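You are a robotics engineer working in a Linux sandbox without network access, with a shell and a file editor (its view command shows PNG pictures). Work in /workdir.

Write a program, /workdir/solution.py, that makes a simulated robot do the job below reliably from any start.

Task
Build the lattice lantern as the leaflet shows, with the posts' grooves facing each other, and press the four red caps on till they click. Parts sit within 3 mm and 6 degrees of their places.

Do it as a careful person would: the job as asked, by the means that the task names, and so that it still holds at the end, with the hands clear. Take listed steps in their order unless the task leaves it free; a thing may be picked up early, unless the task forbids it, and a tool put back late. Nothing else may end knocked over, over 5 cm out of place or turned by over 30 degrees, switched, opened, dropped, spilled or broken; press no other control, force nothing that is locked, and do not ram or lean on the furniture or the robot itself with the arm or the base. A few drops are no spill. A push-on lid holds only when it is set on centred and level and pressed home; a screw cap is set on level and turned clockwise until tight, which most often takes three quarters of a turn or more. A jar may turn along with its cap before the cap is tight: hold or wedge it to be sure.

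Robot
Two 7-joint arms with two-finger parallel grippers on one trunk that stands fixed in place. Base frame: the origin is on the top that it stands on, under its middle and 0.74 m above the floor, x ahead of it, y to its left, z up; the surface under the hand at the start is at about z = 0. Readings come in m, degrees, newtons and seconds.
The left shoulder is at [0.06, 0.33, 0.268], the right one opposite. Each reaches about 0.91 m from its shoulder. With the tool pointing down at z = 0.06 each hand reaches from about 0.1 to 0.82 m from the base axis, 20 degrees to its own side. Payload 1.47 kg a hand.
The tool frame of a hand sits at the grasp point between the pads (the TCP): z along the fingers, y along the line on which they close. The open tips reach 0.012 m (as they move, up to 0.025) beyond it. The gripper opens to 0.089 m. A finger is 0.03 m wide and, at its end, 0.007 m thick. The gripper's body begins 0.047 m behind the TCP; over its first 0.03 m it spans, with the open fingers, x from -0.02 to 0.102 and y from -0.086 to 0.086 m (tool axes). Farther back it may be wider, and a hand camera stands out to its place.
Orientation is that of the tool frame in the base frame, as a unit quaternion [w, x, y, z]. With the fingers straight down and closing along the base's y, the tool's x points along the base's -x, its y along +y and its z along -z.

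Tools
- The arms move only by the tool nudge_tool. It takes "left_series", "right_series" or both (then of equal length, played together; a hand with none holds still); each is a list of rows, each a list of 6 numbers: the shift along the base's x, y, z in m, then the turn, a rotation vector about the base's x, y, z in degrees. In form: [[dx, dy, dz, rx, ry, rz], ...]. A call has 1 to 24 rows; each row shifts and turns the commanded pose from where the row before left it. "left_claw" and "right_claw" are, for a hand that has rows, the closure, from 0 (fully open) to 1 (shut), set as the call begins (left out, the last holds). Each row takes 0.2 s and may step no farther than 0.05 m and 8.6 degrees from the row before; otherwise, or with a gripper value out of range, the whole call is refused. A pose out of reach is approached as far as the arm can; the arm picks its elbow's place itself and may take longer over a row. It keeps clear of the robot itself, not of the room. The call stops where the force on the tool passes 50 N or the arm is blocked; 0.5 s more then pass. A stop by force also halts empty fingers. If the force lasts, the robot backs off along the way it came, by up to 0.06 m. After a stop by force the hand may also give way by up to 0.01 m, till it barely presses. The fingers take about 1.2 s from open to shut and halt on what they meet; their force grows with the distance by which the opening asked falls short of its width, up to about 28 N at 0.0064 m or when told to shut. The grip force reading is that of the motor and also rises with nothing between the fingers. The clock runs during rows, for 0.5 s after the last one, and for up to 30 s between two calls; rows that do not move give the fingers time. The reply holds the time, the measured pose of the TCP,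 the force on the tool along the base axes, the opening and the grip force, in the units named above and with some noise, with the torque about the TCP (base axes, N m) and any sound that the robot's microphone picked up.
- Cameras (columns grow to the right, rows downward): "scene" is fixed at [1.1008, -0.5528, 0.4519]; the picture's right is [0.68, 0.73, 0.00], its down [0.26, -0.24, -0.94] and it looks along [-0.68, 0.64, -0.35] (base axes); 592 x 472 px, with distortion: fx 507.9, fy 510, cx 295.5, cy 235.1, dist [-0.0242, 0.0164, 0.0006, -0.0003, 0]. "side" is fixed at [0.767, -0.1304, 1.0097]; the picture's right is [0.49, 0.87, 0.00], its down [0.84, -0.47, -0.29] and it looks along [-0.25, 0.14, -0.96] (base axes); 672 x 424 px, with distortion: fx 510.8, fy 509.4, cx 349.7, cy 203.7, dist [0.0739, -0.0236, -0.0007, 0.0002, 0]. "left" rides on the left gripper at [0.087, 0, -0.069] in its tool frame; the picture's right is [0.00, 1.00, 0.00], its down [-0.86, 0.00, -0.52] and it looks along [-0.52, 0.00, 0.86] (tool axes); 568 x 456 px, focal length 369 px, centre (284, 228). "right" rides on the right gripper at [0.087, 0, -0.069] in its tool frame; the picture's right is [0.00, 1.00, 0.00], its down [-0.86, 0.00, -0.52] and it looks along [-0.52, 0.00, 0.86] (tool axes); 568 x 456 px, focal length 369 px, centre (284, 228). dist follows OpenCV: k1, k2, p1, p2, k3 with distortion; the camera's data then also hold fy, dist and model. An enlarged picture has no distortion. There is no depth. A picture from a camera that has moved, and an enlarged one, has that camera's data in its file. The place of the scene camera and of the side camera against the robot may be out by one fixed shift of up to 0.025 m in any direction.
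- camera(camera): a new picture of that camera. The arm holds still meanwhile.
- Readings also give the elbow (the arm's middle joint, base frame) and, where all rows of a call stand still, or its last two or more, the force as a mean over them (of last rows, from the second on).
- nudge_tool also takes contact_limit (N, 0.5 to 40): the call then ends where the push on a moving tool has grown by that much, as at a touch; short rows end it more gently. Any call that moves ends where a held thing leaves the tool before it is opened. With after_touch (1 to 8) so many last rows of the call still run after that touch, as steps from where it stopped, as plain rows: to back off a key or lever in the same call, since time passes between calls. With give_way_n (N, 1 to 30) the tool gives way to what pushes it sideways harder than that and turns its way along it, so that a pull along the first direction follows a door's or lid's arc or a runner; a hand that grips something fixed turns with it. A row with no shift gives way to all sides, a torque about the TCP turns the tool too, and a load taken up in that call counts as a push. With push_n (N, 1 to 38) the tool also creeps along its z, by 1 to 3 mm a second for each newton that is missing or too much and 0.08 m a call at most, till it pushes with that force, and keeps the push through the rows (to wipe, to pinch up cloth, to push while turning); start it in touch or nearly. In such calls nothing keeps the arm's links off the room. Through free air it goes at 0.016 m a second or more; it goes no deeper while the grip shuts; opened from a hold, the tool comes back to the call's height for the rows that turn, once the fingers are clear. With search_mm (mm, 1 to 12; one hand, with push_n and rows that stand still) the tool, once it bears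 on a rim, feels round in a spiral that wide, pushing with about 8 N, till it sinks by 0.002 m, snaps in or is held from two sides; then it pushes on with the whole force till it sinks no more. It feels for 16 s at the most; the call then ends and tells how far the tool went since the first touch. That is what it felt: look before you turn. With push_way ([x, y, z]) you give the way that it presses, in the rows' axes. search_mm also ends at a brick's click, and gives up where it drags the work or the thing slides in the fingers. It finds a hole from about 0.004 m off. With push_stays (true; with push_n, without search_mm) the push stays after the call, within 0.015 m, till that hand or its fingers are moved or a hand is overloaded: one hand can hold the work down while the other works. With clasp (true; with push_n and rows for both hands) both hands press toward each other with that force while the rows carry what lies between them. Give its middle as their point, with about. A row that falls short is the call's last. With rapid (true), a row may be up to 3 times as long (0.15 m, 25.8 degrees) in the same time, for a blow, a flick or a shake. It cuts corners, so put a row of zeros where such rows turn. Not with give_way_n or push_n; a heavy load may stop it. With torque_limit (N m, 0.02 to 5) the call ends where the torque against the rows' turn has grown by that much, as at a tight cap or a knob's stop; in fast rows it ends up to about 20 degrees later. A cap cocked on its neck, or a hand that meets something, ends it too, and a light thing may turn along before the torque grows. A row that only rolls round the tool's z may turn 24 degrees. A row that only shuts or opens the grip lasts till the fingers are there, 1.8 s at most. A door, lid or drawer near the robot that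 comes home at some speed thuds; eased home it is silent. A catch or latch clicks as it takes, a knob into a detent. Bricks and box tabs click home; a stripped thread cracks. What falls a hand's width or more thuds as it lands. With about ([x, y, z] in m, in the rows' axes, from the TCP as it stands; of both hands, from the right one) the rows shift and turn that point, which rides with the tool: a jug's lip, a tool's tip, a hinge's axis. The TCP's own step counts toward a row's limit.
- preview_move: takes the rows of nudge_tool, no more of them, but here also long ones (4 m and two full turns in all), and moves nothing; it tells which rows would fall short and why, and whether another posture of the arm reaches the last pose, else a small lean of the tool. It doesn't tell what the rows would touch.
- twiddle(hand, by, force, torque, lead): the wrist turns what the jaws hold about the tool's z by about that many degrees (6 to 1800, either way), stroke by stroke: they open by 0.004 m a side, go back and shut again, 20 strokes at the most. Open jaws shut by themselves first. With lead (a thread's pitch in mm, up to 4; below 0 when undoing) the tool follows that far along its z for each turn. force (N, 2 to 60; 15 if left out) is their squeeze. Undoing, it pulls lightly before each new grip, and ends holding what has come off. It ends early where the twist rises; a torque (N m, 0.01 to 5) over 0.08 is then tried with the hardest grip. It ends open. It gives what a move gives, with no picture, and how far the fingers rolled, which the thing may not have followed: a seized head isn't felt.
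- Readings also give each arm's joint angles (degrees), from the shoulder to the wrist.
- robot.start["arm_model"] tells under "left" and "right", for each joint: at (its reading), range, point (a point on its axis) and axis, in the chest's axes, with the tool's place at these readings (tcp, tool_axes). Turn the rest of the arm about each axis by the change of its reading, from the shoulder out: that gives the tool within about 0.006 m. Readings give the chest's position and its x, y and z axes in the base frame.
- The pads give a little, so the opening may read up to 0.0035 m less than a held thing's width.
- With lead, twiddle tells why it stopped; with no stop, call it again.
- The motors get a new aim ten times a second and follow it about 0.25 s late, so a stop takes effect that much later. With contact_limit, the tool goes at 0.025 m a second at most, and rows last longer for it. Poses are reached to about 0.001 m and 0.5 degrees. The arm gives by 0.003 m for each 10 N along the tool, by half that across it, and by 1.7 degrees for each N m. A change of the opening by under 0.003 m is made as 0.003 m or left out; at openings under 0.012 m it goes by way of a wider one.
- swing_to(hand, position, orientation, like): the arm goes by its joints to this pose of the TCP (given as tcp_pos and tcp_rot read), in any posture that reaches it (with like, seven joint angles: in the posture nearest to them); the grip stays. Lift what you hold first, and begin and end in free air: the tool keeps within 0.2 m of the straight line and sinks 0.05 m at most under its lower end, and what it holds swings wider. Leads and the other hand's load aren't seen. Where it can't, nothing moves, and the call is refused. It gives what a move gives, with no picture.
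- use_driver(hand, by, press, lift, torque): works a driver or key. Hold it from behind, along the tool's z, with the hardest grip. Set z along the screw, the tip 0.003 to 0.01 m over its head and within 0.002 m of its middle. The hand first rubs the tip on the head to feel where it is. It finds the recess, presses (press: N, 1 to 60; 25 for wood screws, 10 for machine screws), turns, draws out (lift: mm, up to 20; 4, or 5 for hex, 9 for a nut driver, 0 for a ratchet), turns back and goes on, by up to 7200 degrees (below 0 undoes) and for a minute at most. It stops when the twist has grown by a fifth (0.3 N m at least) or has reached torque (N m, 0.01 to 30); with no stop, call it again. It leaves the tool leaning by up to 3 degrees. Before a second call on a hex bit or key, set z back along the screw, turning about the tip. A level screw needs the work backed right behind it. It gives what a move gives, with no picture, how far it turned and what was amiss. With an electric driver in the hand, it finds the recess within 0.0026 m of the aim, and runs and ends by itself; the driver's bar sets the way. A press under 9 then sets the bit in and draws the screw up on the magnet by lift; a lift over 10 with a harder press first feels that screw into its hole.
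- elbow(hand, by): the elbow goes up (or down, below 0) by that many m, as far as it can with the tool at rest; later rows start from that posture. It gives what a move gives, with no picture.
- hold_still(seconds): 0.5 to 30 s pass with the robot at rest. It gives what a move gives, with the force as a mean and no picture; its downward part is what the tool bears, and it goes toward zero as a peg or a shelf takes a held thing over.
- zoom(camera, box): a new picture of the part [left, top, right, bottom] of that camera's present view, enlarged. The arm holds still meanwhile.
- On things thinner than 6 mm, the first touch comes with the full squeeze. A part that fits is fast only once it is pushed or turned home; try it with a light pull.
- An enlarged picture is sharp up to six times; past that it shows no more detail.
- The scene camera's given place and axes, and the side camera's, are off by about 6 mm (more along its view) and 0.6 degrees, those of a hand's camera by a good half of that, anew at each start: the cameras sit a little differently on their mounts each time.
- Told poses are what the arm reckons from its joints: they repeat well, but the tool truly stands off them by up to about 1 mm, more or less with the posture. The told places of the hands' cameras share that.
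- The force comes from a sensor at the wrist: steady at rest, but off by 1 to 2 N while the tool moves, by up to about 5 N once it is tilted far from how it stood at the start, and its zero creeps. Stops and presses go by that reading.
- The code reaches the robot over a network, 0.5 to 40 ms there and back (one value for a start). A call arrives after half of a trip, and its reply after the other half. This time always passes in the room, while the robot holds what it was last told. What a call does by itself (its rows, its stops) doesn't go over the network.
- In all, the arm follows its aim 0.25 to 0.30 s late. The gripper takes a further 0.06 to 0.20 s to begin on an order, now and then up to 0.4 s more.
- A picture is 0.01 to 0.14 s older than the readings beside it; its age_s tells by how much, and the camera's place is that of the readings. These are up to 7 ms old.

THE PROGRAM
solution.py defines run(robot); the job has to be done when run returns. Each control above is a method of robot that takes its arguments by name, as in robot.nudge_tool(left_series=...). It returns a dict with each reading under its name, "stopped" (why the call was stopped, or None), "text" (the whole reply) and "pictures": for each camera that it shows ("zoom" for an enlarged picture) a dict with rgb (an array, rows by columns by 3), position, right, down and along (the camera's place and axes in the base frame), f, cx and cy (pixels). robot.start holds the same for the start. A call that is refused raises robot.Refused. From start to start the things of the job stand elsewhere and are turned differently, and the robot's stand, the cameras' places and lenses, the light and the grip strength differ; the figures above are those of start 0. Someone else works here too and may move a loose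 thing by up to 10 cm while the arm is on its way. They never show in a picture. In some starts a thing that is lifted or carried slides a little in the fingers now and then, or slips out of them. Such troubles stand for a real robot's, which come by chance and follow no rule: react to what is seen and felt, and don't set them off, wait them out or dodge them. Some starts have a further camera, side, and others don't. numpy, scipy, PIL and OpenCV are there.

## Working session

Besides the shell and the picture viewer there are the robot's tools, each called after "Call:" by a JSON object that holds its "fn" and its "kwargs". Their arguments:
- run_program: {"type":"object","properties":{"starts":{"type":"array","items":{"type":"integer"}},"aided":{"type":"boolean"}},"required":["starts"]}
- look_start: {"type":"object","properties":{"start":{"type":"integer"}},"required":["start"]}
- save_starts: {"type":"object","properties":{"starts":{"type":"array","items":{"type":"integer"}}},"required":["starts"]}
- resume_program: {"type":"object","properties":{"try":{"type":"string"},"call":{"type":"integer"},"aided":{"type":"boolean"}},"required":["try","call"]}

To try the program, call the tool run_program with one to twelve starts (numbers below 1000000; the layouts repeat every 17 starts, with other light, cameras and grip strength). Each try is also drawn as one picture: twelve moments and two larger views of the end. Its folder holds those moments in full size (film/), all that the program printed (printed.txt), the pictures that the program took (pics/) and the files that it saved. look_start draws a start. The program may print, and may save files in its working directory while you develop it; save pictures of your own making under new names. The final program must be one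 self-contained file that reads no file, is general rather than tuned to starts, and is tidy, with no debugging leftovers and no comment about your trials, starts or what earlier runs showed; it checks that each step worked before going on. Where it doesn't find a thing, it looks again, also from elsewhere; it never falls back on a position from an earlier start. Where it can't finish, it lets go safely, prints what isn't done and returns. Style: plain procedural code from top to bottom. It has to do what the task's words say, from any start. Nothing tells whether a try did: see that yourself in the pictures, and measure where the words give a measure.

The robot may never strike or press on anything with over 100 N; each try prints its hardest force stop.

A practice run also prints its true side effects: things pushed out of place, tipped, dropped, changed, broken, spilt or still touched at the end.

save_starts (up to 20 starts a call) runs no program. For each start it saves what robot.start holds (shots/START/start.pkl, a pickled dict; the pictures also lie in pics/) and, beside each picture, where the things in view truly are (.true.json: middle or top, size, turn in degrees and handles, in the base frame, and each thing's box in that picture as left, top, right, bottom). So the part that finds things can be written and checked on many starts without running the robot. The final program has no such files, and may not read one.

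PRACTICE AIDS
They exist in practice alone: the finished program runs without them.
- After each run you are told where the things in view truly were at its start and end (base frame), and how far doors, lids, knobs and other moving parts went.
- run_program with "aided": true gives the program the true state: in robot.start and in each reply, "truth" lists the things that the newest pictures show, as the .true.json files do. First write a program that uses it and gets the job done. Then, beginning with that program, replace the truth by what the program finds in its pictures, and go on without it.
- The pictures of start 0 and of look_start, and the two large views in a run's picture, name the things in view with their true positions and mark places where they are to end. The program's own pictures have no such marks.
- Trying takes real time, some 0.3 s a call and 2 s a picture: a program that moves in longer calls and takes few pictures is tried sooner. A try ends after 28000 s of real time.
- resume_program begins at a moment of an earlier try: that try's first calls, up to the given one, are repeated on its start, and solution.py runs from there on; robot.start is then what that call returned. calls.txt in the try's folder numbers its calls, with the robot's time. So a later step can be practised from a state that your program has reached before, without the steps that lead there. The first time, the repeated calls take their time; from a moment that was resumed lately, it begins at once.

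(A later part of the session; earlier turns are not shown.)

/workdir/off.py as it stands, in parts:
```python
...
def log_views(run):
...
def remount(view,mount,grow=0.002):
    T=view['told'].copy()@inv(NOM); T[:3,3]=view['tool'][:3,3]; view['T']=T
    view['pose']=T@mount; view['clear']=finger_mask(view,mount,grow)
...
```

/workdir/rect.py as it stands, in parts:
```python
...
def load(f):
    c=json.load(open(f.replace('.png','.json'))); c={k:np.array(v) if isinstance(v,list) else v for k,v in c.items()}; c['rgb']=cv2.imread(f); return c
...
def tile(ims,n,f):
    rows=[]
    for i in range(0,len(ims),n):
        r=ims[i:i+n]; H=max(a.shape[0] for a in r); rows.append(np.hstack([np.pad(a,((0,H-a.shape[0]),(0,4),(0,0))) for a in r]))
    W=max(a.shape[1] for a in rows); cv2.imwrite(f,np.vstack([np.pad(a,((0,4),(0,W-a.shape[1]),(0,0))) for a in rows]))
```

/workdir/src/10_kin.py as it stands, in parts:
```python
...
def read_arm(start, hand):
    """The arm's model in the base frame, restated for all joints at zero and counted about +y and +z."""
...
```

```bash
cd /workdir && cat src/40_room.py src/50_move.py src/55_look.py
```

```text
# ---------------------------------------------------------------- keeping clear of things

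def tool(hand):
    w, x, y, z = NOW[hand + "_tcp_rot"]
    pose = shift(*NOW[hand + "_tcp_pos"])
    pose[:3, :3] = Rotation.from_quat([x, y, z, w]).as_matrix()
    return pose


def joints_now(hand):
    return NOW[hand + "_joint angles"] * ARMS[hand]["sign"]


def other(hand):
    return HANDS[hand == "left"]


def standing(*but):
    """Kind and pose of each known thing that is not in a hand, but for the parts named."""
    left_out = [*but, *(ARMS[hand]["held"] for hand in HANDS)]
    return [(part["kind"], part["pose"]) for part in PARTS if all(part is not p for p in left_out)]


def arm_balls(hand, joints):
    """For each row of joint angles, the middles of balls that cover the arm from the shoulder to the wrist."""
    links = chain(ARMS[hand], joints)[:, ARM_BALLS[:, 0].astype(int)]
    return np.einsum("nkab,kb->nka", links[..., :3, :3], ARM_BALLS[:, 1:] + ARMS[hand]["point"][0]) + links[..., :3, 3]


def map_room(hand, *but):
    """Gathers points on all that this hand and its arm must keep clear of."""
    idle = other(hand)
    column = [np.r_[place, z] for place in ((0.02, 0), ARMS[idle]["point"][0, :2]) for z in np.arange(0, 0.3, 0.05)]
    mast = [[0.02, 0, z] for z in np.arange(0.3, 0.9, 0.05)]
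    balls = np.r_[arm_balls(idle, joints_now(idle))[0], column, mast]
    ball = BALL * unit([way for way in np.array(list(np.ndindex(3, 3, 3))) - 1 if way.any()])
    ROOM["cloud"] = np.concatenate([carry(pose, SHAPES[kind]["skin"]) for kind, pose in standing(*but)]
                                   + [(balls[:, None] + ball).reshape(-1, 3),
                                      carry(tool(idle), box_corners(hand_boxes(NOW[idle + "_width"])).reshape(-1, 3))])
    ROOM["tree"] = KDTree(ROOM["cloud"])


def arm_room(hand, joints):
    """For each row of joint angles, how far the arm stays from things, the table, the walls and its own hand."""
    balls = arm_balls(hand, joints)
    room = ROOM["tree"].query(balls, distance_upper_bound=BALL + 0.04)[0] - BALL
    room = np.minimum(room, balls[..., 2] - BALL - MAT_TOP - 0.01)
    room = np.minimum(room, MAT_HALF[1] + 0.2 - np.abs(carry(inv(ROOM["mat"]), balls)[..., 1]) * (hand == "left"))
    room = np.minimum(room, balls[..., 0] + 0.17).min(axis=1)
    poses = chain(ARMS[hand], joints)[:, 7]
    room = np.minimum(room, norm(poses[:, :2, 3] - ARMS[hand]["point"][0, :2], axis=1) - 0.17)
    if not any(part["kind"] == "leaflet" for part in PARTS):
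        room = np.minimum(room, 0.075 - balls[:, 0, 0] + (hand == "right"))
    return room


def box_room(pose, boxes, floor=True):
    """How far these boxes stay from things and from the table, up to 0.03."""
    points = (ROOM["cloud"] - pose[:3, 3]) @ pose[:3, :3]
    points = points[((points > boxes[:, 0].min(axis=0) - 0.03) & (points < boxes[:, 1].max(axis=0) + 0.03)).all(axis=1)]
    beyond = np.maximum(np.maximum(boxes[:, 0, None] - points, points - boxes[:, 1, None]), 0)
    room = np.sqrt(np.einsum("ijk,ijk->ij", beyond, beyond).min(initial=0.03 ** 2))
    corners = carry(pose, box_corners(boxes))
    return min(room, (corners[..., 2] - np.maximum(ground(corners), ROOM["unknown up to"])).min()) if floor else room


def part_boxes(kind):
    return np.array([[body.min(axis=(0, 1)), body.max(axis=(0, 1))] for body in SHAPES[kind]["bodies"]])


def hand_room(hand, pose):
    """How far the hand as it is now, and what it holds, would stay from things at this pose."""
    room = box_room(pose, hand_boxes(NOW[hand + "_width"]))
    if ARMS[hand]["held"]:
        room = min(room, box_room(pose @ ARMS[hand]["hold"], part_boxes(ARMS[hand]["held"]["kind"])))
    return room


def postures(hand, poses):
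    """For each tool pose, joint angles that reach it with the arm clear, and how awkward they are (inf: none)."""
    poses = np.reshape(poses, (-1, 4, 4))
    best, cost = np.zeros((len(poses), 7)), np.full(len(poses), np.inf)
    near = norm(poses[:, :3, 3] - 0.25 * poses[:, :3, 2] - ARMS[hand]["point"][0], axis=1) < 0.76
    for roll, wrist_side in ((0, 1), (30, 1), (0, -1), (-30, 1), (60, 1), (30, -1), (-30, -1)):
        poor = np.flatnonzero(near & (cost > 0.5))
        if len(poor):
            guess = solve_arm(hand, poses[poor], first_guess(hand, poses[poor], roll, wrist_side))[0]
            joints, spare = solve_arm(hand, poses[poor], (guess + 180) % 360 - 180)
            awkward = np.maximum(1 - spare / 25, 0) + (joints[:, 4] / 170) ** 2 + abs(roll) / 200
            better = (spare > 0) & (awkward < cost[poor])
            better[better] = arm_room(hand, joints[better]) > 0.012
            best[poor[better]], cost[poor[better]] = joints[better], awkward[better]
    return best, cost


def way_clear(hand, start, end):
    """Whether the arm can swing by its joints from one posture to another."""
    count = int(np.abs(end - start).max() / 3) + 3
    joints = np.linspace(start, end, count)
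    poses = chain(ARMS[hand], joints)[:, 7]
    arm = arm_room(hand, joints)
    if arm.min() < min(0.008, arm[0] - 0.003, arm[-1] - 0.003):
        return False
    need = min(0.02, 0.8 * hand_room(hand, poses[0]), 0.8 * hand_room(hand, poses[-1]))
    return need > 0.003 and all(hand_room(hand, poses[i]) > need
                                for i in sorted(range(1, count - 1), key=lambda i: abs(i - count / 2)))


def route(hand, start, end):
    """Postures to swing through on the way to the end one: none if the way is clear, else lifted ones."""
    def lifted(joints, degrees):
        shoulder = min(degrees, max(joints[1] + 40, 0))
        return joints - [0, shoulder, 0, degrees - shoulder, 0, 0, 0]

    routes = [[]] + [[lifted((start + end) / 2, degrees)] for degrees in (12, 25)]
    routes += [[lifted(start, a), lifted(end, b)] for a, b in ((12, 12), (12, 28), (28, 12), (28, 28), (45, 45))]
    routes += [[lifted(start, 25), ARMS[hand]["rest"], lifted(end, 25)]]
    for stops in routes:
        stops = [start] + stops + [end]
        if all(way_clear(hand, a, b) for a, b in zip(stops, stops[1:])):
            return stops[1:]
    return None


# ---------------------------------------------------------------- moving

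class Setback(Exception):
    """A step did not work; the part is tried again."""


def call(name, **arguments):
    reply = getattr(NOW["robot"], name)(**arguments)
    NOW.update(reply)
    return reply


def nudge(hand, rows, **options):
    """Plays rows of shifts and turns. Returns whether they were stopped."""
    for first in range(0, len(rows), 24):
        if call("nudge_tool", **{hand + "_series": np.array(rows[first:first + 24], float).tolist()}, **options)["stopped"]:
            return True
    return False


def step_to(hand, pose):
    """The shift and the turn (degrees) from the tool's measured pose to this one, in the base's axes."""
    now = tool(hand)
    return np.r_[pose[:3, 3] - now[:3, 3], Rotation.from_matrix(pose[:3, :3] @ now[:3, :3].T).as_rotvec(degrees=True)]


def slide(hand, pose, speed=0.1, **options):
    """Moves straight to a pose. Returns whether something stopped it."""
    step = step_to(hand, pose)
    count = int(max(norm(step[:3]) / (0.2 * speed), norm(step[3:]) / 5)) + 1
    return nudge(hand, [step / count] * count, **options)


def travel(hand, pose, joints=None):
    """Brings the tool to a pose through free air: straight if it is near, else by a swing."""
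    distance, angle = gap(tool(hand), pose)
    if distance < 0.13 and angle < 12 and (joints is None or np.abs(joints - joints_now(hand)).max() < 35):
        ends = min(hand_room(hand, tool(hand)), hand_room(hand, pose), 0.01)
        if all(hand_room(hand, tool(hand) @ twist(untwist(inv(tool(hand)) @ pose) * k / 6)) > 0.7 * ends for k in range(1, 6)):
            if slide(hand, pose) or gap(tool(hand), pose)[0] > 0.005:
                raise Setback("the arm was stopped on its way")
            return
    if joints is None:
        (joints,), (cost,) = postures(hand, pose)
        if cost == np.inf:
            raise Setback("a pose is out of reach")
    stops = route(hand, joints_now(hand), joints)
    if stops is None:
        raise Setback("no clear way was found")
    for stop in stops:
        goal = pose if stop is stops[-1] else chain(ARMS[hand], stop)[0, 7]
        x, y, z, w = Rotation.from_matrix(goal[:3, :3]).as_quat().tolist()
        if call("swing_to", hand=hand, position=goal[:3, 3].tolist(), orientation=[w, x, y, z],
                like=(stop * ARMS[hand]["sign"]).tolist())["stopped"]:
            raise Setback("the arm was stopped on its way")


def open_to(hand, width):
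    nudge(hand, [[0] * 6], **{hand + "_claw": float(np.clip(1 - width / FULL_OPENING, 0, 1))})


def park(hand):
    if np.abs(joints_now(hand) - ARMS[hand]["rest"]).max() > 5:
        map_room(hand)
        travel(hand, chain(ARMS[hand], ARMS[hand]["rest"])[0, 7], ARMS[hand]["rest"])


def take_turn(hand, *but):
    """Gets the other arm out of this one's way."""
    park(other(hand))
    map_room(hand, *but)


# ---------------------------------------------------------------- looking

def to_view(picture):
    pose = shift(*picture["position"])
    pose[:3, :3] = Rotation.from_matrix(np.transpose([picture["right"], picture["down"], picture["along"]])).as_matrix()
    return dict(pose=pose, f=picture["f"], centre=np.array([picture["cx"], picture["cy"]]) - 0.5,
                image=np.float32(picture["rgb"]), clear=np.ones(picture["rgb"].shape[:2], np.float32), held=[])


def mount_view(view, margin=0.002):
    """Places a hand camera's view by the present mount, and masks the fingers out."""
    mount = ARMS[view["hand"]]["mount"]
    view["pose"] = view["tool"] @ mount
    view["clear"] = np.pad(np.ones(np.subtract(view["image"].shape[:2], 4), np.float32), 2)
    for corners in box_corners(hand_boxes(view["width"])[:8] + [[-margin], [margin]]):
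        pixels = project(dict(view, pose=mount), corners)[0]
        cv2.fillConvexPoly(view["clear"], cv2.convexHull(np.clip(pixels, -3e4, 3e4).astype(np.int32)), 0)
    return view


def snap(hand, points=None):
    """A picture from a hand's camera, enlarged to these points if any are given."""
    nudge(hand, [[0] * 6])
    arm = ARMS[hand]
    if points is None:
        picture = call("camera", camera=hand)["pictures"][hand]
    else:
        pixels = np.clip(project(dict(arm["lens"], pose=tool(hand) @ arm["mount"]), points)[0], 0, arm["size"])
        half = np.clip((np.ptp(pixels, axis=0) / arm["size"]).max() / 2 + 0.04, 0.09, 0.5) * arm["size"]
        middle = np.clip((pixels.min(axis=0) + pixels.max(axis=0)) / 2, half, arm["size"] - half)
        picture = call("zoom", camera=hand, box=np.rint([*(middle - half), *(middle + half)]).astype(int).tolist())["pictures"]["zoom"]
    view = to_view(picture)
    pose = view["pose"] @ inv(TOLD_MOUNT)
    pose[:3, 3] = tool(hand)[:3, 3]
    view.update(hand=hand, tool=pose, width=NOW[hand + "_width"])
    if arm["held"]:
        view["held"] = [(arm["held"]["kind"], pose @ arm["hold"])]
    view["call"] = NOW["calls"]  #DBG
    return mount_view(view, 0.002 if arm["calibrated"] else 0.006)


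def aimed(hand, point, distance, yaw, pitch):
    """The tool pose from which the camera looks at a point from this distance."""
    pose = pointing(yaw, pitch)
    return shift(*(point - carry(pose @ ARMS[hand]["mount"], [0, 0, distance]))) @ pose


def snap_from(choices):
    """A picture from the easiest of these (hand, pose) that can be reached, or None."""
    costs = []
    for hand, pose in choices:
        map_room(hand)
        costs.append(postures(hand, pose)[1][0] + 2 * norm(pose[:2, 3] - ARMS[hand]["point"][0, :2])
                     if hand_room(hand, pose) > 0.015 else np.inf)
    if min(costs) == np.inf:
        return None
    hand, pose = choices[np.argmin(costs)]
    take_turn(hand)
    if NOW[hand + "_width"] > 0.005 and not ARMS[hand]["held"]:
        open_to(hand, 0)
    travel(hand, pose)
    return snap(hand)


def survey(variant=0):
    """Pictures of the whole work area from above. Other variants look from other places."""
    views = []
    ahead = heading(ROOM["mat"])
    for along, across, pitch in ((0.15, -0.12, 8), (0.13, 0.06, 31), (0.37, 0.04, 31), (0.35, -0.12, 15),
                                 (-0.13, 0.06, 31), (-0.15, -0.12, 8), (-0.35, -0.12, 15), (-0.37, 0.04, 31)):
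        point = carry(ROOM["mat"], [across, along + (0, 0.09, -0.09)[variant % 3], 0])
        yaw = ahead + 180 + (0, 50, -50)[variant % 3]
        views.append(snap_from([(hand, aimed(hand, point, 0.46, yaw, pitch)) for hand in HANDS]))
    return [view for view in views if view]


def calibrate(hand, part):
    """Finds where the hand's camera truly sits, from pictures of a part taken all round it."""
    arm, kind, pose = ARMS[hand], part["kind"], part["pose"]
    middle = carry(pose, SHAPES[kind]["middle"])
    outward = np.degrees(np.arctan2(*(middle - arm["point"][0])[1::-1]))
    views = [snap_from([(hand, aimed(hand, middle, distance, outward + yaw, pitch)) for distance in (0.29, 0.35)])
             for yaw, pitch in ((180, 45), (180, -5), (225, 12), (305, 12), (135, 12), (55, 12))]
    views = [view for view in views if view]
    pivot = shift(*middle)

    def misfit(x):
        mount, moved = arm["mount"] @ twist(x[:6]), pose @ twist(x[6:])
        return np.concatenate([x[:6] / np.repeat([0.006, 0.012], 3)] + [
            weight @ untwist(inv(pivot) @ view["pose"] @ inv(view["tool"] @ mount) @ moved @ inv(found) @ pivot)
            for view, found, weight in sightings])

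    for margin, doubt in ((0.006, (6, 6, 6, 1, 1, 1.5)), (0.002, (1.5, 1.5, 1.5, 0.4, 0.4, 0.4))):
        sightings = []
        for view in views:
            motion, support, information = fit([mount_view(view, margin)], [(kind, pose)], standing(part), doubt, pivot)
            scatter = 0.1 * inv(information) + np.diag(np.repeat([0.00015, 0.0005], 3) ** 2)
            if support > 0.5:
                sightings.append((view, motion @ pose, np.linalg.cholesky(inv(scatter)).T))
        if len(sightings) < 4:
            return
        result = least_squares(misfit, np.zeros(12), x_scale=1e-3, loss="soft_l1")
        arm["mount"], pose = arm["mount"] @ twist(result.x[:6]), pose @ twist(result.x[6:])
    arm["calibrated"] = np.std(result.fun) < 2.5
    dbg("calibrated", hand, len(sightings), len(views), np.std(result.fun), mmdeg(inv(TOLD_MOUNT) @ arm["mount"]), "part", mmdeg(pose))  #DBG


def take_stock(views, kinds):
    """Replaces what is known of the loose parts of these kinds by what the views show."""
    PARTS[:] = [part for part in PARTS if part["kind"] not in kinds or "seat" in part
                or any(part is arm["held"] for arm in ARMS.values())]
    for kind in kinds:
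        missing = COUNTS[kind] - sum(part["kind"] == kind for part in PARTS)
        if missing:
            poses = find(views, kind, missing, standing(), ROOM["mat"], MAT_HALF + (0.2 if kind == "leaflet" else 0.14))
            PARTS.extend(dict(kind=kind, pose=pose) for pose in poses)
            dbg("stock", kind, len(poses), "of", missing, *[mmdeg(p) for p in poses])  #DBG


def get_ready(robot):
    """Lifts the hands, calibrates their cameras and finds the parts."""
    NOW.update(robot.start, robot=robot)
    make_shapes()
    for hand in HANDS:
        view = to_view(robot.start["pictures"][hand])
        ARMS[hand] = dict(read_arm(robot.start, hand), mount=TOLD_MOUNT, calibrated=False, held=None, rest=np.array(REST[hand]),
                          lens=dict(f=view["f"], centre=view["centre"]), size=np.array(view["image"].shape[1::-1]))
    ROOM.update({"mat": find_mat([to_view(picture) for picture in robot.start["pictures"].values()],
                                 shift(0.45), 0.4, np.arange(-90, 90, 3)), "unknown up to": 0.27})
    if ROOM["mat"] is None:
        ROOM["mat"] = shift(0.45)
    for hand in HANDS:
        slide(hand, shift(z=max(0.38 - tool(hand)[2, 3], 0)) @ tool(hand))
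    for hand in HANDS:
        park(hand)
    views = survey()
    for hand in HANDS:
        tone = np.concatenate([tones(view["image"])[::4, ::4] for view in views if view["hand"] == hand]
                              + [tones(np.float32(robot.start["pictures"][hand]["rgb"]))[::4, ::4]])
        ARMS[hand]["mat tone"] = np.median(tone[greenish(tone)], axis=0)
    ROOM["mat"] = find_mat(views, ROOM["mat"], 0.06, np.arange(-5, 5.1, 0.5))
    take_stock(views, ("frame", "base", "post", "panel", "leaflet"))
    ROOM["unknown up to"] = 0.07
    for hand in HANDS[::-1]:
        boards = [part for part in PARTS if part["kind"] in ("base", "frame")]
        calibrate(hand, min(boards, key=lambda part: norm(part["pose"][:3, 3] - ARMS[hand]["point"][0])))
    views = [mount_view(view) for view in views]
    ROOM["mat"] = find_mat(views, ROOM["mat"], 0.03, np.arange(-1, 1.1, 0.25))
    take_stock(views, tuple(COUNTS))
    ROOM["unknown up to"] = 0
```

```bash
cd /workdir && cat dev3.py logv.py off.py /tmp/main.py /tmp/t10.py
```

```text
# ================= development only
import pickle, time as _time, traceback as _tb
np.set_printoptions(precision=1,suppress=True,linewidth=220)
NOW['calls']=0; FITS=[]; CALLS=[]; EVENTS=[]
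def mmdeg(T):
    x=untwist(T); return '(%.1f %.1f %.1f|%.2f %.2f %.2f)'%(*(x[:3]*1e3),*np.degrees(x[3:]))
def dbg(*a): print('[%d %.0fs]'%(NOW['calls'],NOW.get('time_s',0)),*[round(float(x),4) if isinstance(x,(float,np.floating)) else x for x in a])
_call=call
def call(name,**k):
    NOW['calls']+=1
    try: r=_call(name,**k)
    except Exception as e:
        dbg('REFUSED',name,e); raise
    CALLS.append((NOW['calls'],name,k,{a:b for a,b in r.items() if a not in('pictures','arm_model')}))
    if 'truth' in r: NOW['truth']=r['truth']
    if r.get('stopped') and 'as much as was asked' not in r['stopped']: dbg('STOPPED',name,r['stopped'])
    for a in r:
        if 'sound' in a or 'heard' in a: dbg('SOUND',a,r[a])
    if name in('nudge_tool','swing_to') and 'left_joint angles' in r and 'left' in ARMS and 'tree' in ROOM:
        lf=[p for p in PARTS if p['kind']=='leaflet']
        if lf:
            d=norm(carry(lf[0]['pose'],SHAPES['leaflet']['skin'])[:,None]-arm_balls('left',joints_now('left'))[0][None],axis=2).min()-BALL
            if d<0.006: dbg('NEAR LEAFLET',d,joints_now('left'))
    return r
_fit=fit
def _slim(v): return {a:b for a,b in v.items() if a in('pose','f','centre','hand','tool','width','held','call')}
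def fit(views,items,others,spread,pivot=None,**k):
    r=_fit(views,items,others,spread,pivot,**k)
    FITS.append(dict(at=NOW['calls'],who=_tb.extract_stack(limit=2)[0].name,views=[_slim(v) for v in views],items=items,others=others,spread=spread,pivot=pivot,result=r)); return r
def dump():
    pickle.dump(dict(fits=FITS,calls=CALLS,arms=ARMS,parts=PARTS,mat=ROOM.get('mat'),events=EVENTS),open('log.pkl','wb'))
_run=run
def run(robot):
    t=_time.time()
    try: _run(robot)
    except Exception: print(_tb.format_exc())
    dump(); print('real',round(_time.time()-t),'cpu',round(_time.process_time()),'calls',NOW['calls'],'sim',NOW.get('time_s'))
exec(open('/workdir/off.py').read())
def dbg(*a): print(*a)
def mmdeg(T):
    x=untwist(T); return '(%.1f %.1f %.1f|%.2f %.2f %.2f)'%(*(x[:3]*1e3),*np.degrees(x[3:]))
def open_log(run):
    global LOG,RUN
    RUN=run if '/' in run else sorted(glob.glob('/workdir/runs/%s*'%run))[-1]
    LOG=pickle.load(open(RUN+'/log.pkl','rb')); ARMS.update(LOG['arms']); ROOM['mat']=LOG['mat']; _V.clear(); return LOG
_V={}
def picfile(n):
    fs=sorted(glob.glob(RUN+'/pics/*.png'),key=lambda f:int(f.split('/')[-1].split('_')[0])); fs=[f for f in fs if not f.split('/')[-1].startswith('000')]
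    pics=[c[0] for c in LOG['calls'] if c[1] in('camera','zoom')]
    return fs[pics.index(n)+len(fs)-len(pics)]
def full(v):
    v=dict(v); v['image']=np.float32(cv2.imread(picfile(v['call']))[...,::-1])
    a=ARMS[v['hand']]; keep=a['mount']; a['mount']=inv(v['tool'])@v['pose']; mount_view(v); a['mount']=keep
    return v
def calls(a=0,b=10**9):
    for n,name,k,r in LOG['calls']:
        if a<=n<=b:
            h=k.get('hand') or k.get('camera') or ('left' if 'left_series' in k else 'right')
            s=''
            if name=='nudge_tool':
                R=np.array(k[h+'_series']); s='%d rows sum %s'%(len(R),np.r_[R.sum(0)[:3]*1e3,R.sum(0)[3:]].round(1).tolist())+''.join(' %s=%s'%(x,np.round(y,3)) for x,y in k.items() if 'series' not in x)
            if name=='swing_to': s='like %s'%np.round(k['like']).astype(int).tolist()
            if h+'_tcp_pos' in r: s+=' -> %s F%s M%s w%.1f'%((np.array(r[h+'_tcp_pos'])*1e3).round(1).tolist(),r[h+'_contact_force'],r[h+'_moment'],r[h+'_width']*1e3)+(' q%s'%np.round(r[h+'_joint angles']).astype(int).tolist() if name=='swing_to' else '')
            print(n,name[:5],h[0],s,(r.get('stopped') or '')[-60:])
# offline helpers: exec the sources, load logs
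import glob,pickle,time,sys
for f in sorted(glob.glob('/workdir/src/*.py')): exec(compile(open(f).read(),f,'exec'))
np.set_printoptions(precision=2,suppress=True,linewidth=200)
make_shapes(); DEBUG=[]
def tool_of(r,h):
    q=r[h+'_tcp_rot']; T=shift(*r[h+'_tcp_pos']); T[:3,:3]=Rotation.from_quat([*q[1:],q[0]]).as_matrix(); return T
def log_views(run):
    out=[]
    for n,k,r in pickle.load(open(run+'/log.pkl','rb')):
        if n in('zoom','camera') and k['camera'] in HANDS:
            h=k['camera']; c=r['pictures']['zoom' if n=='zoom' else h]
            P=shift(*c['position']); P[:3,:3]=Rotation.from_matrix(np.array([c['right'],c['down'],c['along']]).T).as_matrix()
            im=c['rgb'].astype(np.float32); clear=np.ones(im.shape[:2],np.float32)
            out.append(dict(held=[],hand=h,pose=P,told=P.copy(),f=c['f'],centre=np.array([c['cx'],c['cy']])-0.5,image=im,clear=clear,tool=tool_of(r,h),width=r[h+'_width'],truth=r.get('truth'),r=r,zoom=n=='zoom'))
    for h in HANDS:
        t=np.concatenate([tones(v['image'])[::4,::4].reshape(-1,3) for v in out if v['hand']==h] or [np.zeros((1,3))])
        ARMS.setdefault(h,{})['mat tone']=np.median(t[greenish(t)],axis=0)
    return out
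def draw(view,items,others=[],s=2,crop=None,col=(0,255,255)):
    im=cv2.resize(view['image'][...,::-1].astype(np.uint8),None,fx=s,fy=s,interpolation=cv2.INTER_CUBIC)
    allp=[]
    for it in items:
        p,px,nr,ol,_=visible_edges(view,[it],[o for o in others+items if o is not it])
        for q,o in zip(px,ol):
            u=((q+.5)*s-.5); cv2.circle(im,(int(round(u[0]*16)),int(round(u[1]*16))),8,col if o else (255,128,0),-1,cv2.LINE_AA,4)
        allp.append(px)
    if crop and len(np.concatenate(allp)):
        px=np.concatenate(allp); a=np.maximum((px.min(0)-crop)*s,0).astype(int); b=((px.max(0)+crop)*s).astype(int); im=im[a[1]:b[1],a[0]:b[0]]
    return im
from rect import tile
KIND={'oak lantern base':'base','red candle cup':'cup','battery candle':'candle','grooved walnut post':'post','lattice panel':'panel','maple rail':'rail','oak top frame':'frame'}
def truth_items(truth):
    out=[]
    for t in truth:
        k=KIND.get(t['name'])
        if k is None: continue
        out.append((k,shift(*t['centre'])@turn('z',t['yaw']+(0 if k!='post' else 0))@shift(*-SHAPES[k]['middle'])))
    return out
NOM=shift(0.087,0,-0.069)@turn('y',-31.14)@turn('z',90)
def finger_mask(view,mount,grow):
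    clear=np.ones(view['image'].shape[:2],np.uint8)
    boxes=hand_boxes(view['width'])[:8]+np.array([[-grow],[grow]])
    for c in box_corners(boxes):
        px=project(dict(view,pose=mount),c)[0]
        cv2.fillConvexPoly(clear,cv2.convexHull(np.clip(px,-3e4,3e4).astype(np.int32)),0)
    clear[[0,1,-1,-2]]=0; clear[:,[0,1,-1,-2]]=0
    return clear.astype(np.float32)
def remount(view,mount,grow=0.002):
    T=view['told'].copy()@inv(NOM); T[:3,3]=view['tool'][:3,3]; view['T']=T
    view['pose']=T@mount; view['clear']=finger_mask(view,mount,grow)
def calibrate(obs,mount,B):
    def res(x):
        X=mount@twist(x[:6]); Bn=B@twist(np.r_[x[6:]])
        out=[x[:6]/np.r_[[0.006]*3,[0.012]*3]]
        for T,P,Bi,pivot,W in obs:
            out.append(W@untwist(inv(pivot)@P@inv(T@X)@Bn@inv(Bi)@pivot))
        return np.concatenate(out)
    s=least_squares(res,np.zeros(12),x_scale=1e-3)
    cov=inv(s.jac.T@s.jac)
    return mount@twist(s.x[:6]),B@twist(s.x[6:]),s.fun[6:].reshape(-1,6),np.sqrt(np.diag(cov))
def calib_views(W,kind,B):
    mount=NOM
    for rnd in range(2):
        obs=[]; sups=[]
        for v in W:
            remount(v,mount,(0.006,0.002)[rnd])
            pivot=shift(*carry(B,SHAPES[kind]['middle']))
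            m,sup,info=fit([v],[(kind,B)],[],([4,4,5,1,1,1],[1,1,1,.3,.3,.3])[rnd],pivot)
            cov=inv(info)*0.3**2+np.diag(np.r_[[0.00015]*3,[0.0005]*3]**2)
            obs.append((v['T'],v['pose'],m@B,pivot,np.linalg.cholesky(inv(cov)).T)); sups.append(sup); v['own']=m@B
        mount,B,r,sd=calibrate(obs,mount,B)
    for v in W: remount(v,mount)
    return mount,B
def residuals(views,kind,pose,others=[],reach=7):
    """rows: local xyz (mm), outward normal local, offset mm, strength, outline"""
    out=[]
    for v in views:
        pts,px,nr,ol,_=visible_edges(v,[(kind,pose)],others)
        e=edge_evidence(v,[(kind,pose)],others,pose,reach)
        if e is None: continue
        sl,st,off,ol,pix=e; k=(st/(1+(off*pix[:,None]/0.0015)**2)).argmax(1); r=np.arange(len(k))
        out.append(np.c_[carry(inv(pose),pts)*1e3,unit(sl[:,:3]),off[r,k]*pix*1e3,st[r,k],ol])
    return np.concatenate(out)
def run(robot):
    get_ready(robot)
exec(open('/workdir/off.py').read())
for s in range(17):
    st=pickle.load(open('shots/%d/start.pkl'%s,'rb')); V=[]
    for k,c in st['pictures'].items():
        P=shift(*c['position']); P[:3,:3]=np.array([c['right'],c['down'],c['along']]).T
        if k!='side': V.append(dict(pose=P,f=c['f'],centre=np.array([c['cx'],c['cy']]),image=np.float32(c['rgb']),clear=np.ones(c['rgb'].shape[:2],np.float32)))
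    m=find_mat(V,shift(0.45,0),0.4,np.arange(-90,90,3)); print(s,m[:2,3],round(heading(m),1),end='; ')
M=pickle.load(open('mounts007.pkl','rb'))
ims=[]
for st in (17,20,21,24,25,27,29,30):
  V=log_views('runs/007_start%d'%st)
  for v in V: remount(v,M[st,v['hand']])
  V=[V[i] for i in (0,1,9,8)]
  t=time.time(); m=find_mat(V,shift(0.45,0),0.4,np.arange(-90,90,3)); ROOM['mat']=find_mat(V,m,0.06,np.arange(-4,4.1,0.5)); print(st,ROOM['mat'][:2,3]*1e3,round(heading(ROOM['mat']),1),time.time()-t)
  items=[]; DEBUG.clear(); T=[]
  for kind,n in (('frame',1),('base',1),('post',4),('panel',4),('roof',1),('cup',1),('candle',1),('rail',4),('cap',4),('leaflet',1)):
    t=time.time(); P=find(V,kind,n,items,ROOM['mat'],MAT_HALF+0.12); items+=[(kind,p) for p in P]
    print('   ',kind,len(P),'/',n,' '.join('%.2f%s'%(d[1],'*' if d[2] else '') for d in DEBUG if d[0]==kind),'%.1fs'%(time.time()-t),end=';')
  print()
  ims+=[draw(v,items,s=1) for v in V[:3]]
tile(ims[:12],3,'v/a.png'); tile(ims[12:],3,'v/b.png')
```

View /workdir/start0/pics/000_scene.png

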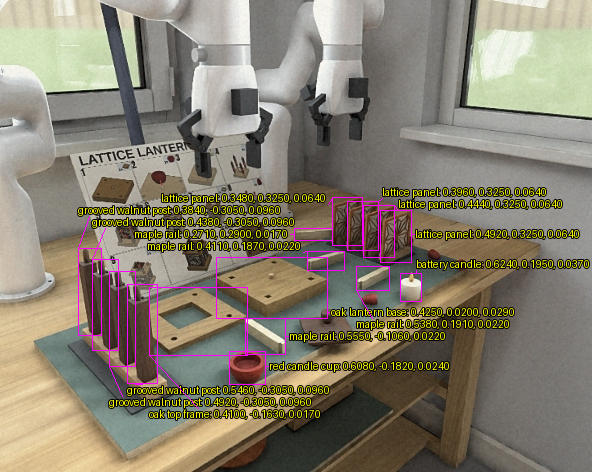

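```bash
cd /workdir; ls v runs runs/010_start13 runs/010_start13/pics runs/010_start13/film; cat rect.py mont.py; cat runs/010_start13/printed.txt; cat runs/010_start1/printed.txt
```

```text
runs:
002_start1
003_start1
004_start1
005_start1
006_start1
007_start17
007_start20
007_start21
007_start24
007_start25
007_start27
007_start29
007_start30
008_start1
009_start1
010_start1
010_start13

runs/010_start13:
calls.txt
film
film.png
log.pkl
pics
printed.txt
solution.py

runs/010_start13/film:
00_0s.png
01_7s.png
02_12s.png
03_18s.png
04_25s.png
05_30s.png
06_49s.png
07_54s.png
08_59s.png
09_64s.png
10_71s.png
11_74s.png

runs/010_start13/pics:
000_left.json
000_left.png
000_right.json
000_right.png
000_scene.json
000_scene.png
000_side.json
000_side.png
010_left.json
010_left.png
013_left.json
013_left.png
017_left.json
017_left.png
020_left.json
020_left.png
026_right.json
026_right.png
030_right.json
030_right.png
033_right.json
033_right.png
036_right.json
036_right.png
043_right.json
043_right.png
047_right.json
047_right.png
050_right.json
050_right.png
054_right.json
054_right.png
058_right.json
058_right.png
061_right.json
061_right.png

v:
a.png
b.png
scene0.png
scene1.png
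side0.png
side1.png
import json,numpy as np,cv2,pickle
from scipy.spatial.transform import Rotation
def load(f):
    c=json.load(open(f.replace('.png','.json'))); c={k:np.array(v) if isinstance(v,list) else v for k,v in c.items()}; c['rgb']=cv2.imread(f); return c
def ray(c,u,v): return c['along']+c['right']*(u-c['cx'])/c['f']+c['down']*(v-c['cy'])/c['f']
def onz(c,u,v,z): r=ray(c,u,v); return c['position']+r*(z-c['position'][2])/r[2]
def proj(c,P):
    d=np.array(P)-c['position']; z=d@c['along']; return np.stack([c['cx']+c['f']*(d@c['right'])/z,c['cy']+c['f']*(d@c['down'])/z],-1)
def rect(c,O,ex,ey,xr,yr,ppm,tick=10,gamma=1):
    xs=np.arange(xr[0],xr[1],1/ppm); ys=np.arange(yr[1],yr[0],-1/ppm)
    P=np.array(O)+(xs[None,:,None]*np.array(ex)+ys[:,None,None]*np.array(ey))/1000
    u=proj(c,P).astype(np.float32); im=cv2.remap(c['rgb'],u[...,0],u[...,1],cv2.INTER_CUBIC)
    im=(255*(im/255.)**gamma).astype(np.uint8); o=im.copy()
    for x in range(int(np.ceil(xr[0]/tick))*tick,int(xr[1]),tick):
        i=int(round((x-xr[0])*ppm)); cv2.line(o,(i,0),(i,len(im)),(0,255,255),1)
    for y in range(int(np.ceil(yr[0]/tick))*tick,int(yr[1]),tick):
        i=int(round((yr[1]-y)*ppm)); cv2.line(o,(0,i),(im.shape[1],i),(0,255,255),1)
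    im=cv2.addWeighted(im,.72,o,.28,0)
    for x in range(int(np.ceil(xr[0]/tick))*tick,int(xr[1]),tick): cv2.putText(im,str(x),(int((x-xr[0])*ppm)+1,10),0,.35,(0,255,255))
    for y in range(int(np.ceil(yr[0]/tick))*tick,int(yr[1]),tick): cv2.putText(im,str(y),(0,int((yr[1]-y)*ppm)-1),0,.35,(0,255,255))
    return im
def shots(run):
    out=[]
    for n,k,r in pickle.load(open(run+'/log.pkl','rb')):
        if n in('zoom','camera'):
            c=dict(r['pictures']['zoom' if n=='zoom' else k['camera']]); c['rgb']=c['rgb'][...,::-1].copy()
            for h in('left','right'):
                q=r[h+'_tcp_rot']; T=np.eye(4); T[:3,3]=r[h+'_tcp_pos']; T[:3,:3]=Rotation.from_quat([*q[1:],q[0]]).as_matrix(); c[h+'T']=T; c[h+'w']=r[h+'_width']
            out.append(c)
    return out
def tile(ims,n,f):
    rows=[]
    for i in range(0,len(ims),n):
        r=ims[i:i+n]; H=max(a.shape[0] for a in r); rows.append(np.hstack([np.pad(a,((0,H-a.shape[0]),(0,4),(0,0))) for a in r]))
    W=max(a.shape[1] for a in rows); cv2.imwrite(f,np.vstack([np.pad(a,((0,4),(0,W-a.shape[1]),(0,0))) for a in rows]))
import sys
from PIL import Image
out=sys.argv[1]; n=int(sys.argv[2]); sc=float(sys.argv[3]); fs=sys.argv[4:]
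ims=[Image.open(f).convert('RGB') for f in fs]
ims=[i.resize((int(i.width*sc),int(i.height*sc)),Image.LANCZOS) for i in ims]
W=max(i.width for i in ims);H=max(i.height for i in ims)
M=Image.new('RGB',(W*n,H*((len(ims)+n-1)//n)))
for k,i in enumerate(ims): M.paste(i,(k%n*W,k//n*H))
M.save(out)
[31 34s]    found frame 1.75 0
[31 34s]    found frame 1.38 0
[31 34s]    found frame 0.93 0
[31 34s] stock frame 1 of 1 (314.2 -56.7 5.5|-1.58 2.09 45.36)
[31 34s]    found base 1.64 0
[31 34s]    found base 1.05 0
[31 34s] stock base 1 of 1 (453.9 63.8 2.9|-0.52 -0.37 45.28)
[31 34s]    found post 1.54 0
[31 34s]    found post 1.45 0
[31 34s]    found post 1.32 0
[31 34s]    found post 1.27 0
[31 34s]    found post 0.84 0.2
[31 34s] stock post 4 of 4 (311.2 -252.9 33.1|0.17 0.61 -41.59) (234.3 -177.3 33.0|0.51 0.48 41.84) (192.0 -139.9 30.7|-0.35 0.05 -23.67) (272.6 -214.2 30.1|0.07 -1.27 27.24)
[31 34s]    found panel 1.59 0
[31 34s]    found panel 1.54 0
[31 34s]    found panel 1.31 0
[31 34s] stock panel 3 of 4 (717.8 233.5 0.2|0.76 0.14 45.28) (684.9 271.3 8.0|2.57 -0.92 45.10) (650.7 302.6 13.0|0.81 -0.02 45.06)
[31 34s]    found leaflet 1.0 0
[31 34s]    found leaflet 0.83 0
[31 34s] stock leaflet 1 of 1 (918.9 562.9 -0.7|0.56 0.88 45.90)
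[51 67s] calibrated right 6 6 0.6128 (-2.9 3.6 -5.8|-0.10 -0.25 0.21) part (315.1 -51.5 12.9|-0.07 0.06 45.13)
[53 74s] STOPPED swing_to stopped (left hand): the arm was blocked (upper arm on something outside); the commanded pose is now the measured one
Traceback (most recent call last):
  File "solution.py", line 1027, in run
    try: _run(robot)
         ~~~~^^^^^^^
  File "solution.py", line 991, in run
    get_ready(robot)
    ~~~~~~~~~^^^^^^^
  File "solution.py", line 983, in get_ready
    calibrate(hand, min(boards, key=lambda part: norm(part["pose"][:3, 3] - ARMS[hand]["point"][0])))
    ~~~~~~~~~^^^^^^^^^^^^^^^^^^^^^^^^^^^^^^^^^^^^^^^^^^^^^^^^^^^^^^^^^^^^^^^^^^^^^^^^^^^^^^^^^^^^^^^^
  File "solution.py", line 919, in calibrate
    views = [snap_from([(hand, aimed(hand, middle, distance, outward + yaw, pitch)) for distance in (0.29, 0.35)])
             ~~~~~~~~~^^^^^^^^^^^^^^^^^^^^^^^^^^^^^^^^^^^^^^^^^^^^^^^^^^^^^^^^^^^^^^^^^^^^^^^^^^^^^^^^^^^^^^^^^^^^
  File "solution.py", line 898, in snap_from
    travel(hand, pose)
    ~~~~~~^^^^^^^^^^^^
  File "solution.py", line 819, in travel
    raise Setback("the arm was stopped on its way")
<run_path>.Setback: the arm was stopped on its way

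real 78 cpu 9 calls 53 sim 73.8
[31 36s]    found frame 1.69 0
[31 36s]    found frame 1.24 0
[31 36s] stock frame 1 of 1 (411.4 -160.8 13.4|-0.11 0.56 0.23)
[31 36s]    found base 1.66 0
[31 36s]    found base 0.92 0
[31 36s] stock base 1 of 1 (426.3 22.2 13.0|0.08 0.54 0.15)
[31 36s]    found post 1.53 0
[31 36s]    found post 1.38 0
[31 36s]    found post 1.36 0
[31 36s]    found post 1.1 0
[31 36s]    found post 0.84 0
[31 36s] stock post 4 of 4 (491.1 -306.7 28.6|-1.15 2.04 74.98) (389.9 -301.0 32.5|-0.28 -0.13 69.25) (441.8 -307.3 30.7|-0.47 1.10 67.59) (545.0 -300.3 28.9|0.47 -0.56 61.36)
[31 36s]    found panel 1.6 0
[31 36s]    found panel 1.57 0
[31 36s]    found panel 1.38 0
[31 36s]    found panel 0.89 0
[31 36s] stock panel 4 of 4 (496.3 324.8 13.8|-0.42 0.49 90.41) (446.5 325.8 12.2|1.38 0.48 90.53) (399.0 325.5 15.4|1.59 0.49 90.09) (375.7 346.5 11.4|-1.50 -0.27 132.98)
[31 36s] stock leaflet 0 of 1
[49 66s] calibrated right 6 6 0.6635 (3.2 5.4 2.3|0.50 -0.13 -0.16) part (409.4 -162.9 11.8|0.02 0.07 0.30)
[51 69s] REFUSED swing_to it found no way there; nothing moved
Traceback (most recent call last):
  File "solution.py", line 1027, in run
    try: _run(robot)
         ~~~~^^^^^^^
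  File "solution.py", line 991, in run
    get_ready(robot)
    ~~~~~~~~~^^^^^^^
  File "solution.py", line 983, in get_ready
    calibrate(hand, min(boards, key=lambda part: norm(part["pose"][:3, 3] - ARMS[hand]["point"][0])))
    ~~~~~~~~~^^^^^^^^^^^^^^^^^^^^^^^^^^^^^^^^^^^^^^^^^^^^^^^^^^^^^^^^^^^^^^^^^^^^^^^^^^^^^^^^^^^^^^^^
  File "solution.py", line 919, in calibrate
    views = [snap_from([(hand, aimed(hand, middle, distance, outward + yaw, pitch)) for distance in (0.29, 0.35)])
             ~~~~~~~~~^^^^^^^^^^^^^^^^^^^^^^^^^^^^^^^^^^^^^^^^^^^^^^^^^^^^^^^^^^^^^^^^^^^^^^^^^^^^^^^^^^^^^^^^^^^^
  File "solution.py", line 898, in snap_from
    travel(hand, pose)
    ~~~~~~^^^^^^^^^^^^
  File "solution.py", line 817, in travel
    if call("swing_to", hand=hand, position=goal[:3, 3].tolist(), orientation=[w, x, y, z],
       ~~~~^^^^^^^^^^^^^^^^^^^^^^^^^^^^^^^^^^^^^^^^^^^^^^^^^^^^^^^^^^^^^^^^^^^^^^^^^^^^^^^^
  File "solution.py", line 1003, in call
    try: r=_call(name,**k)
           ~~~~~^^^^^^^^^^
  File "solution.py", line 772, in call
    reply = getattr(NOW["robot"], name)(**arguments)
Refused: it found no way there; nothing moved

real 71 cpu 9 calls 51 sim 69.3
```

```bash
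cd /workdir && ls shots/13/pics shots/12/pics shots/7/pics && python mont.py v/a.png 3 1 shots/1/pics/000_scene.png shots/13/pics/000_scene.png shots/12/pics/000_scene.png shots/7/pics/000_scene.png runs/010_start13/film/11_74s.png runs/010_start13/film/05_30s.png
```

```text
shots/12/pics:
000_left.json
000_left.png
000_left.true.json
000_right.json
000_right.png
000_right.true.json
000_scene.json
000_scene.png
000_scene.true.json
000_side.json
000_side.png
000_side.true.json

shots/13/pics:
000_left.json
000_left.png
000_left.true.json
000_right.json
000_right.png
000_right.true.json
000_scene.json
000_scene.png
000_scene.true.json
000_side.json
000_side.png
000_side.true.json

shots/7/pics:
000_left.json
000_left.png
000_left.true.json
000_right.json
000_right.png
000_right.true.json
000_scene.json
000_scene.png
000_scene.true.json
000_side.json
000_side.png
000_side.true.json
```

View /workdir/v/a.png

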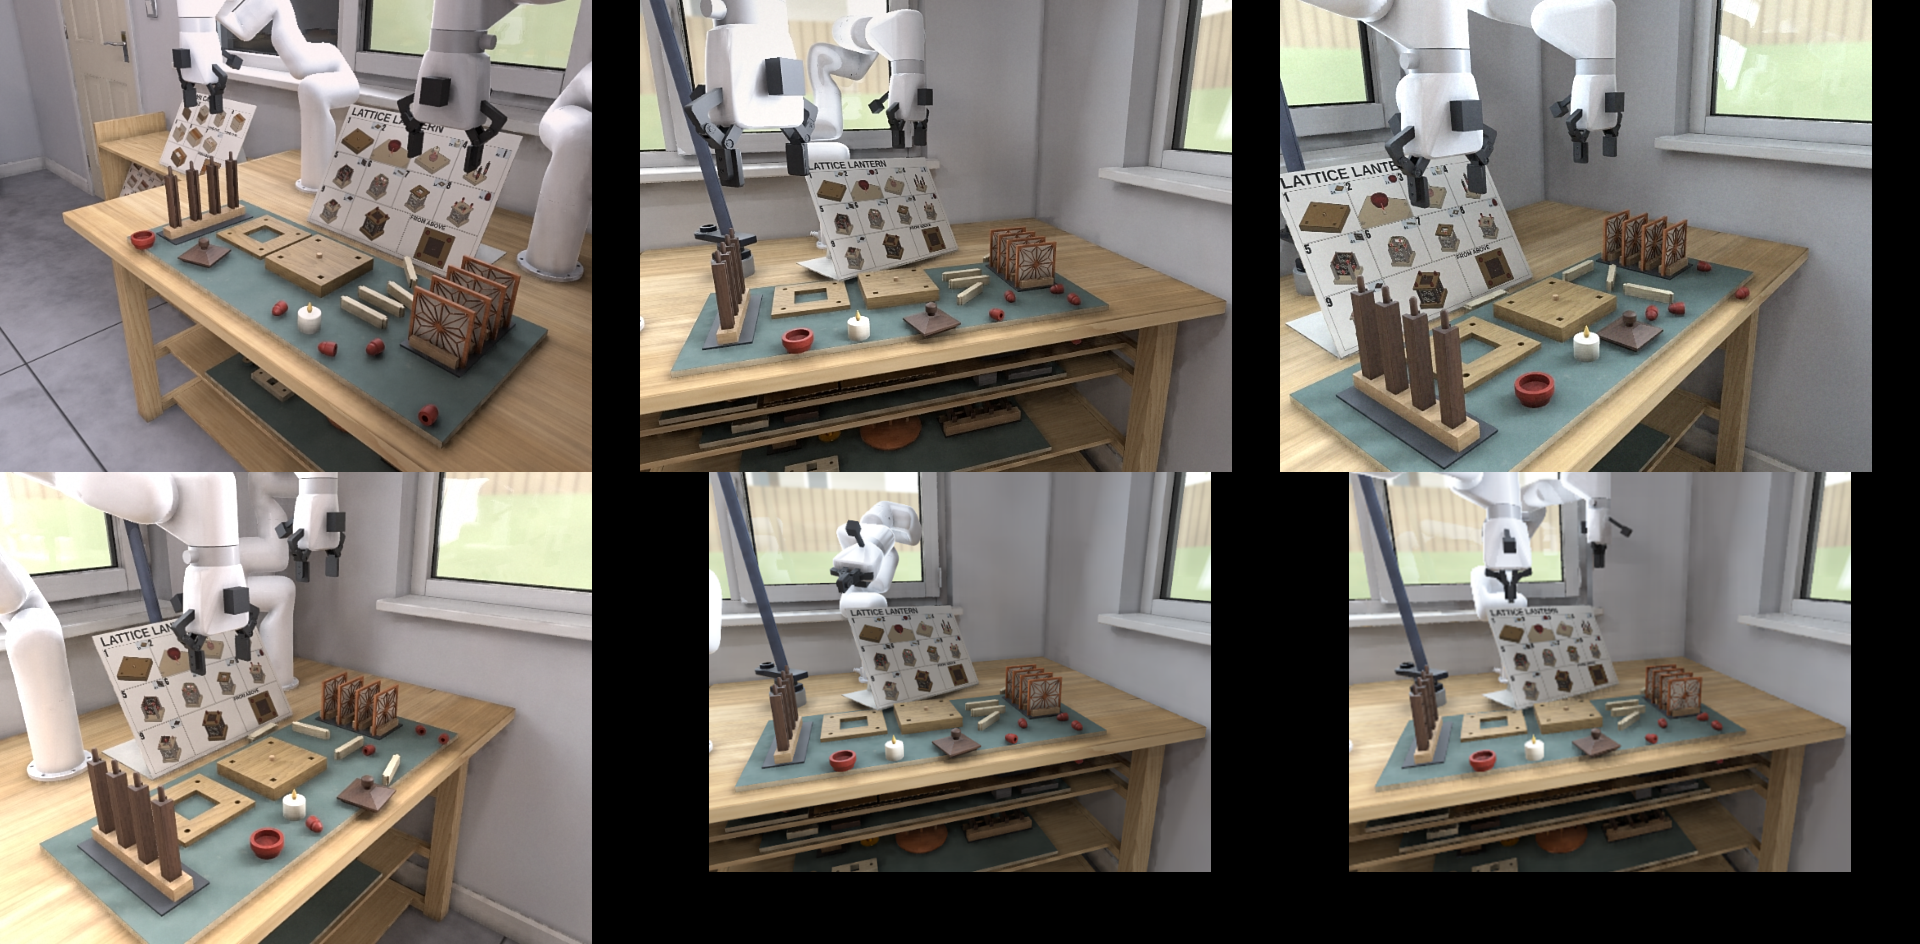

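```bash
cd /workdir && cat > /tmp/t20.py <<'E'
exec(open('/workdir/off.py').read())
from rect import rect
M=pickle.load(open('mounts007.pkl','rb'))
def cam(v): return dict(position=v['pose'][:3,3],right=v['pose'][:3,0],down=v['pose'][:3,1],along=v['pose'][:3,2],f=v['f'],cx=v['centre'][0],cy=v['centre'][1],rgb=v['image'][...,::-1].astype(np.uint8).copy())
V=log_views('runs/007_start21')
for v in V: remount(v,M[21,v['hand']])
tile([cv2.resize(cam(v)['rgb'],None,fx=.6,fy=.6) for v in V],6,'v/a.png')
st=pickle.load(open('shots/1/start.pkl','rb'))
print(np.array(read_arm(st,'left')['range']).tolist())
E
python /tmp/t20.py
```

```text
[[-175.0, 175.0], [-116.0, 118.0], [-175.0, 175.0], [-3.0, 181.0], [-175.0, 175.0], [-95.0, 178.0], [-175.0, 175.0]]
```

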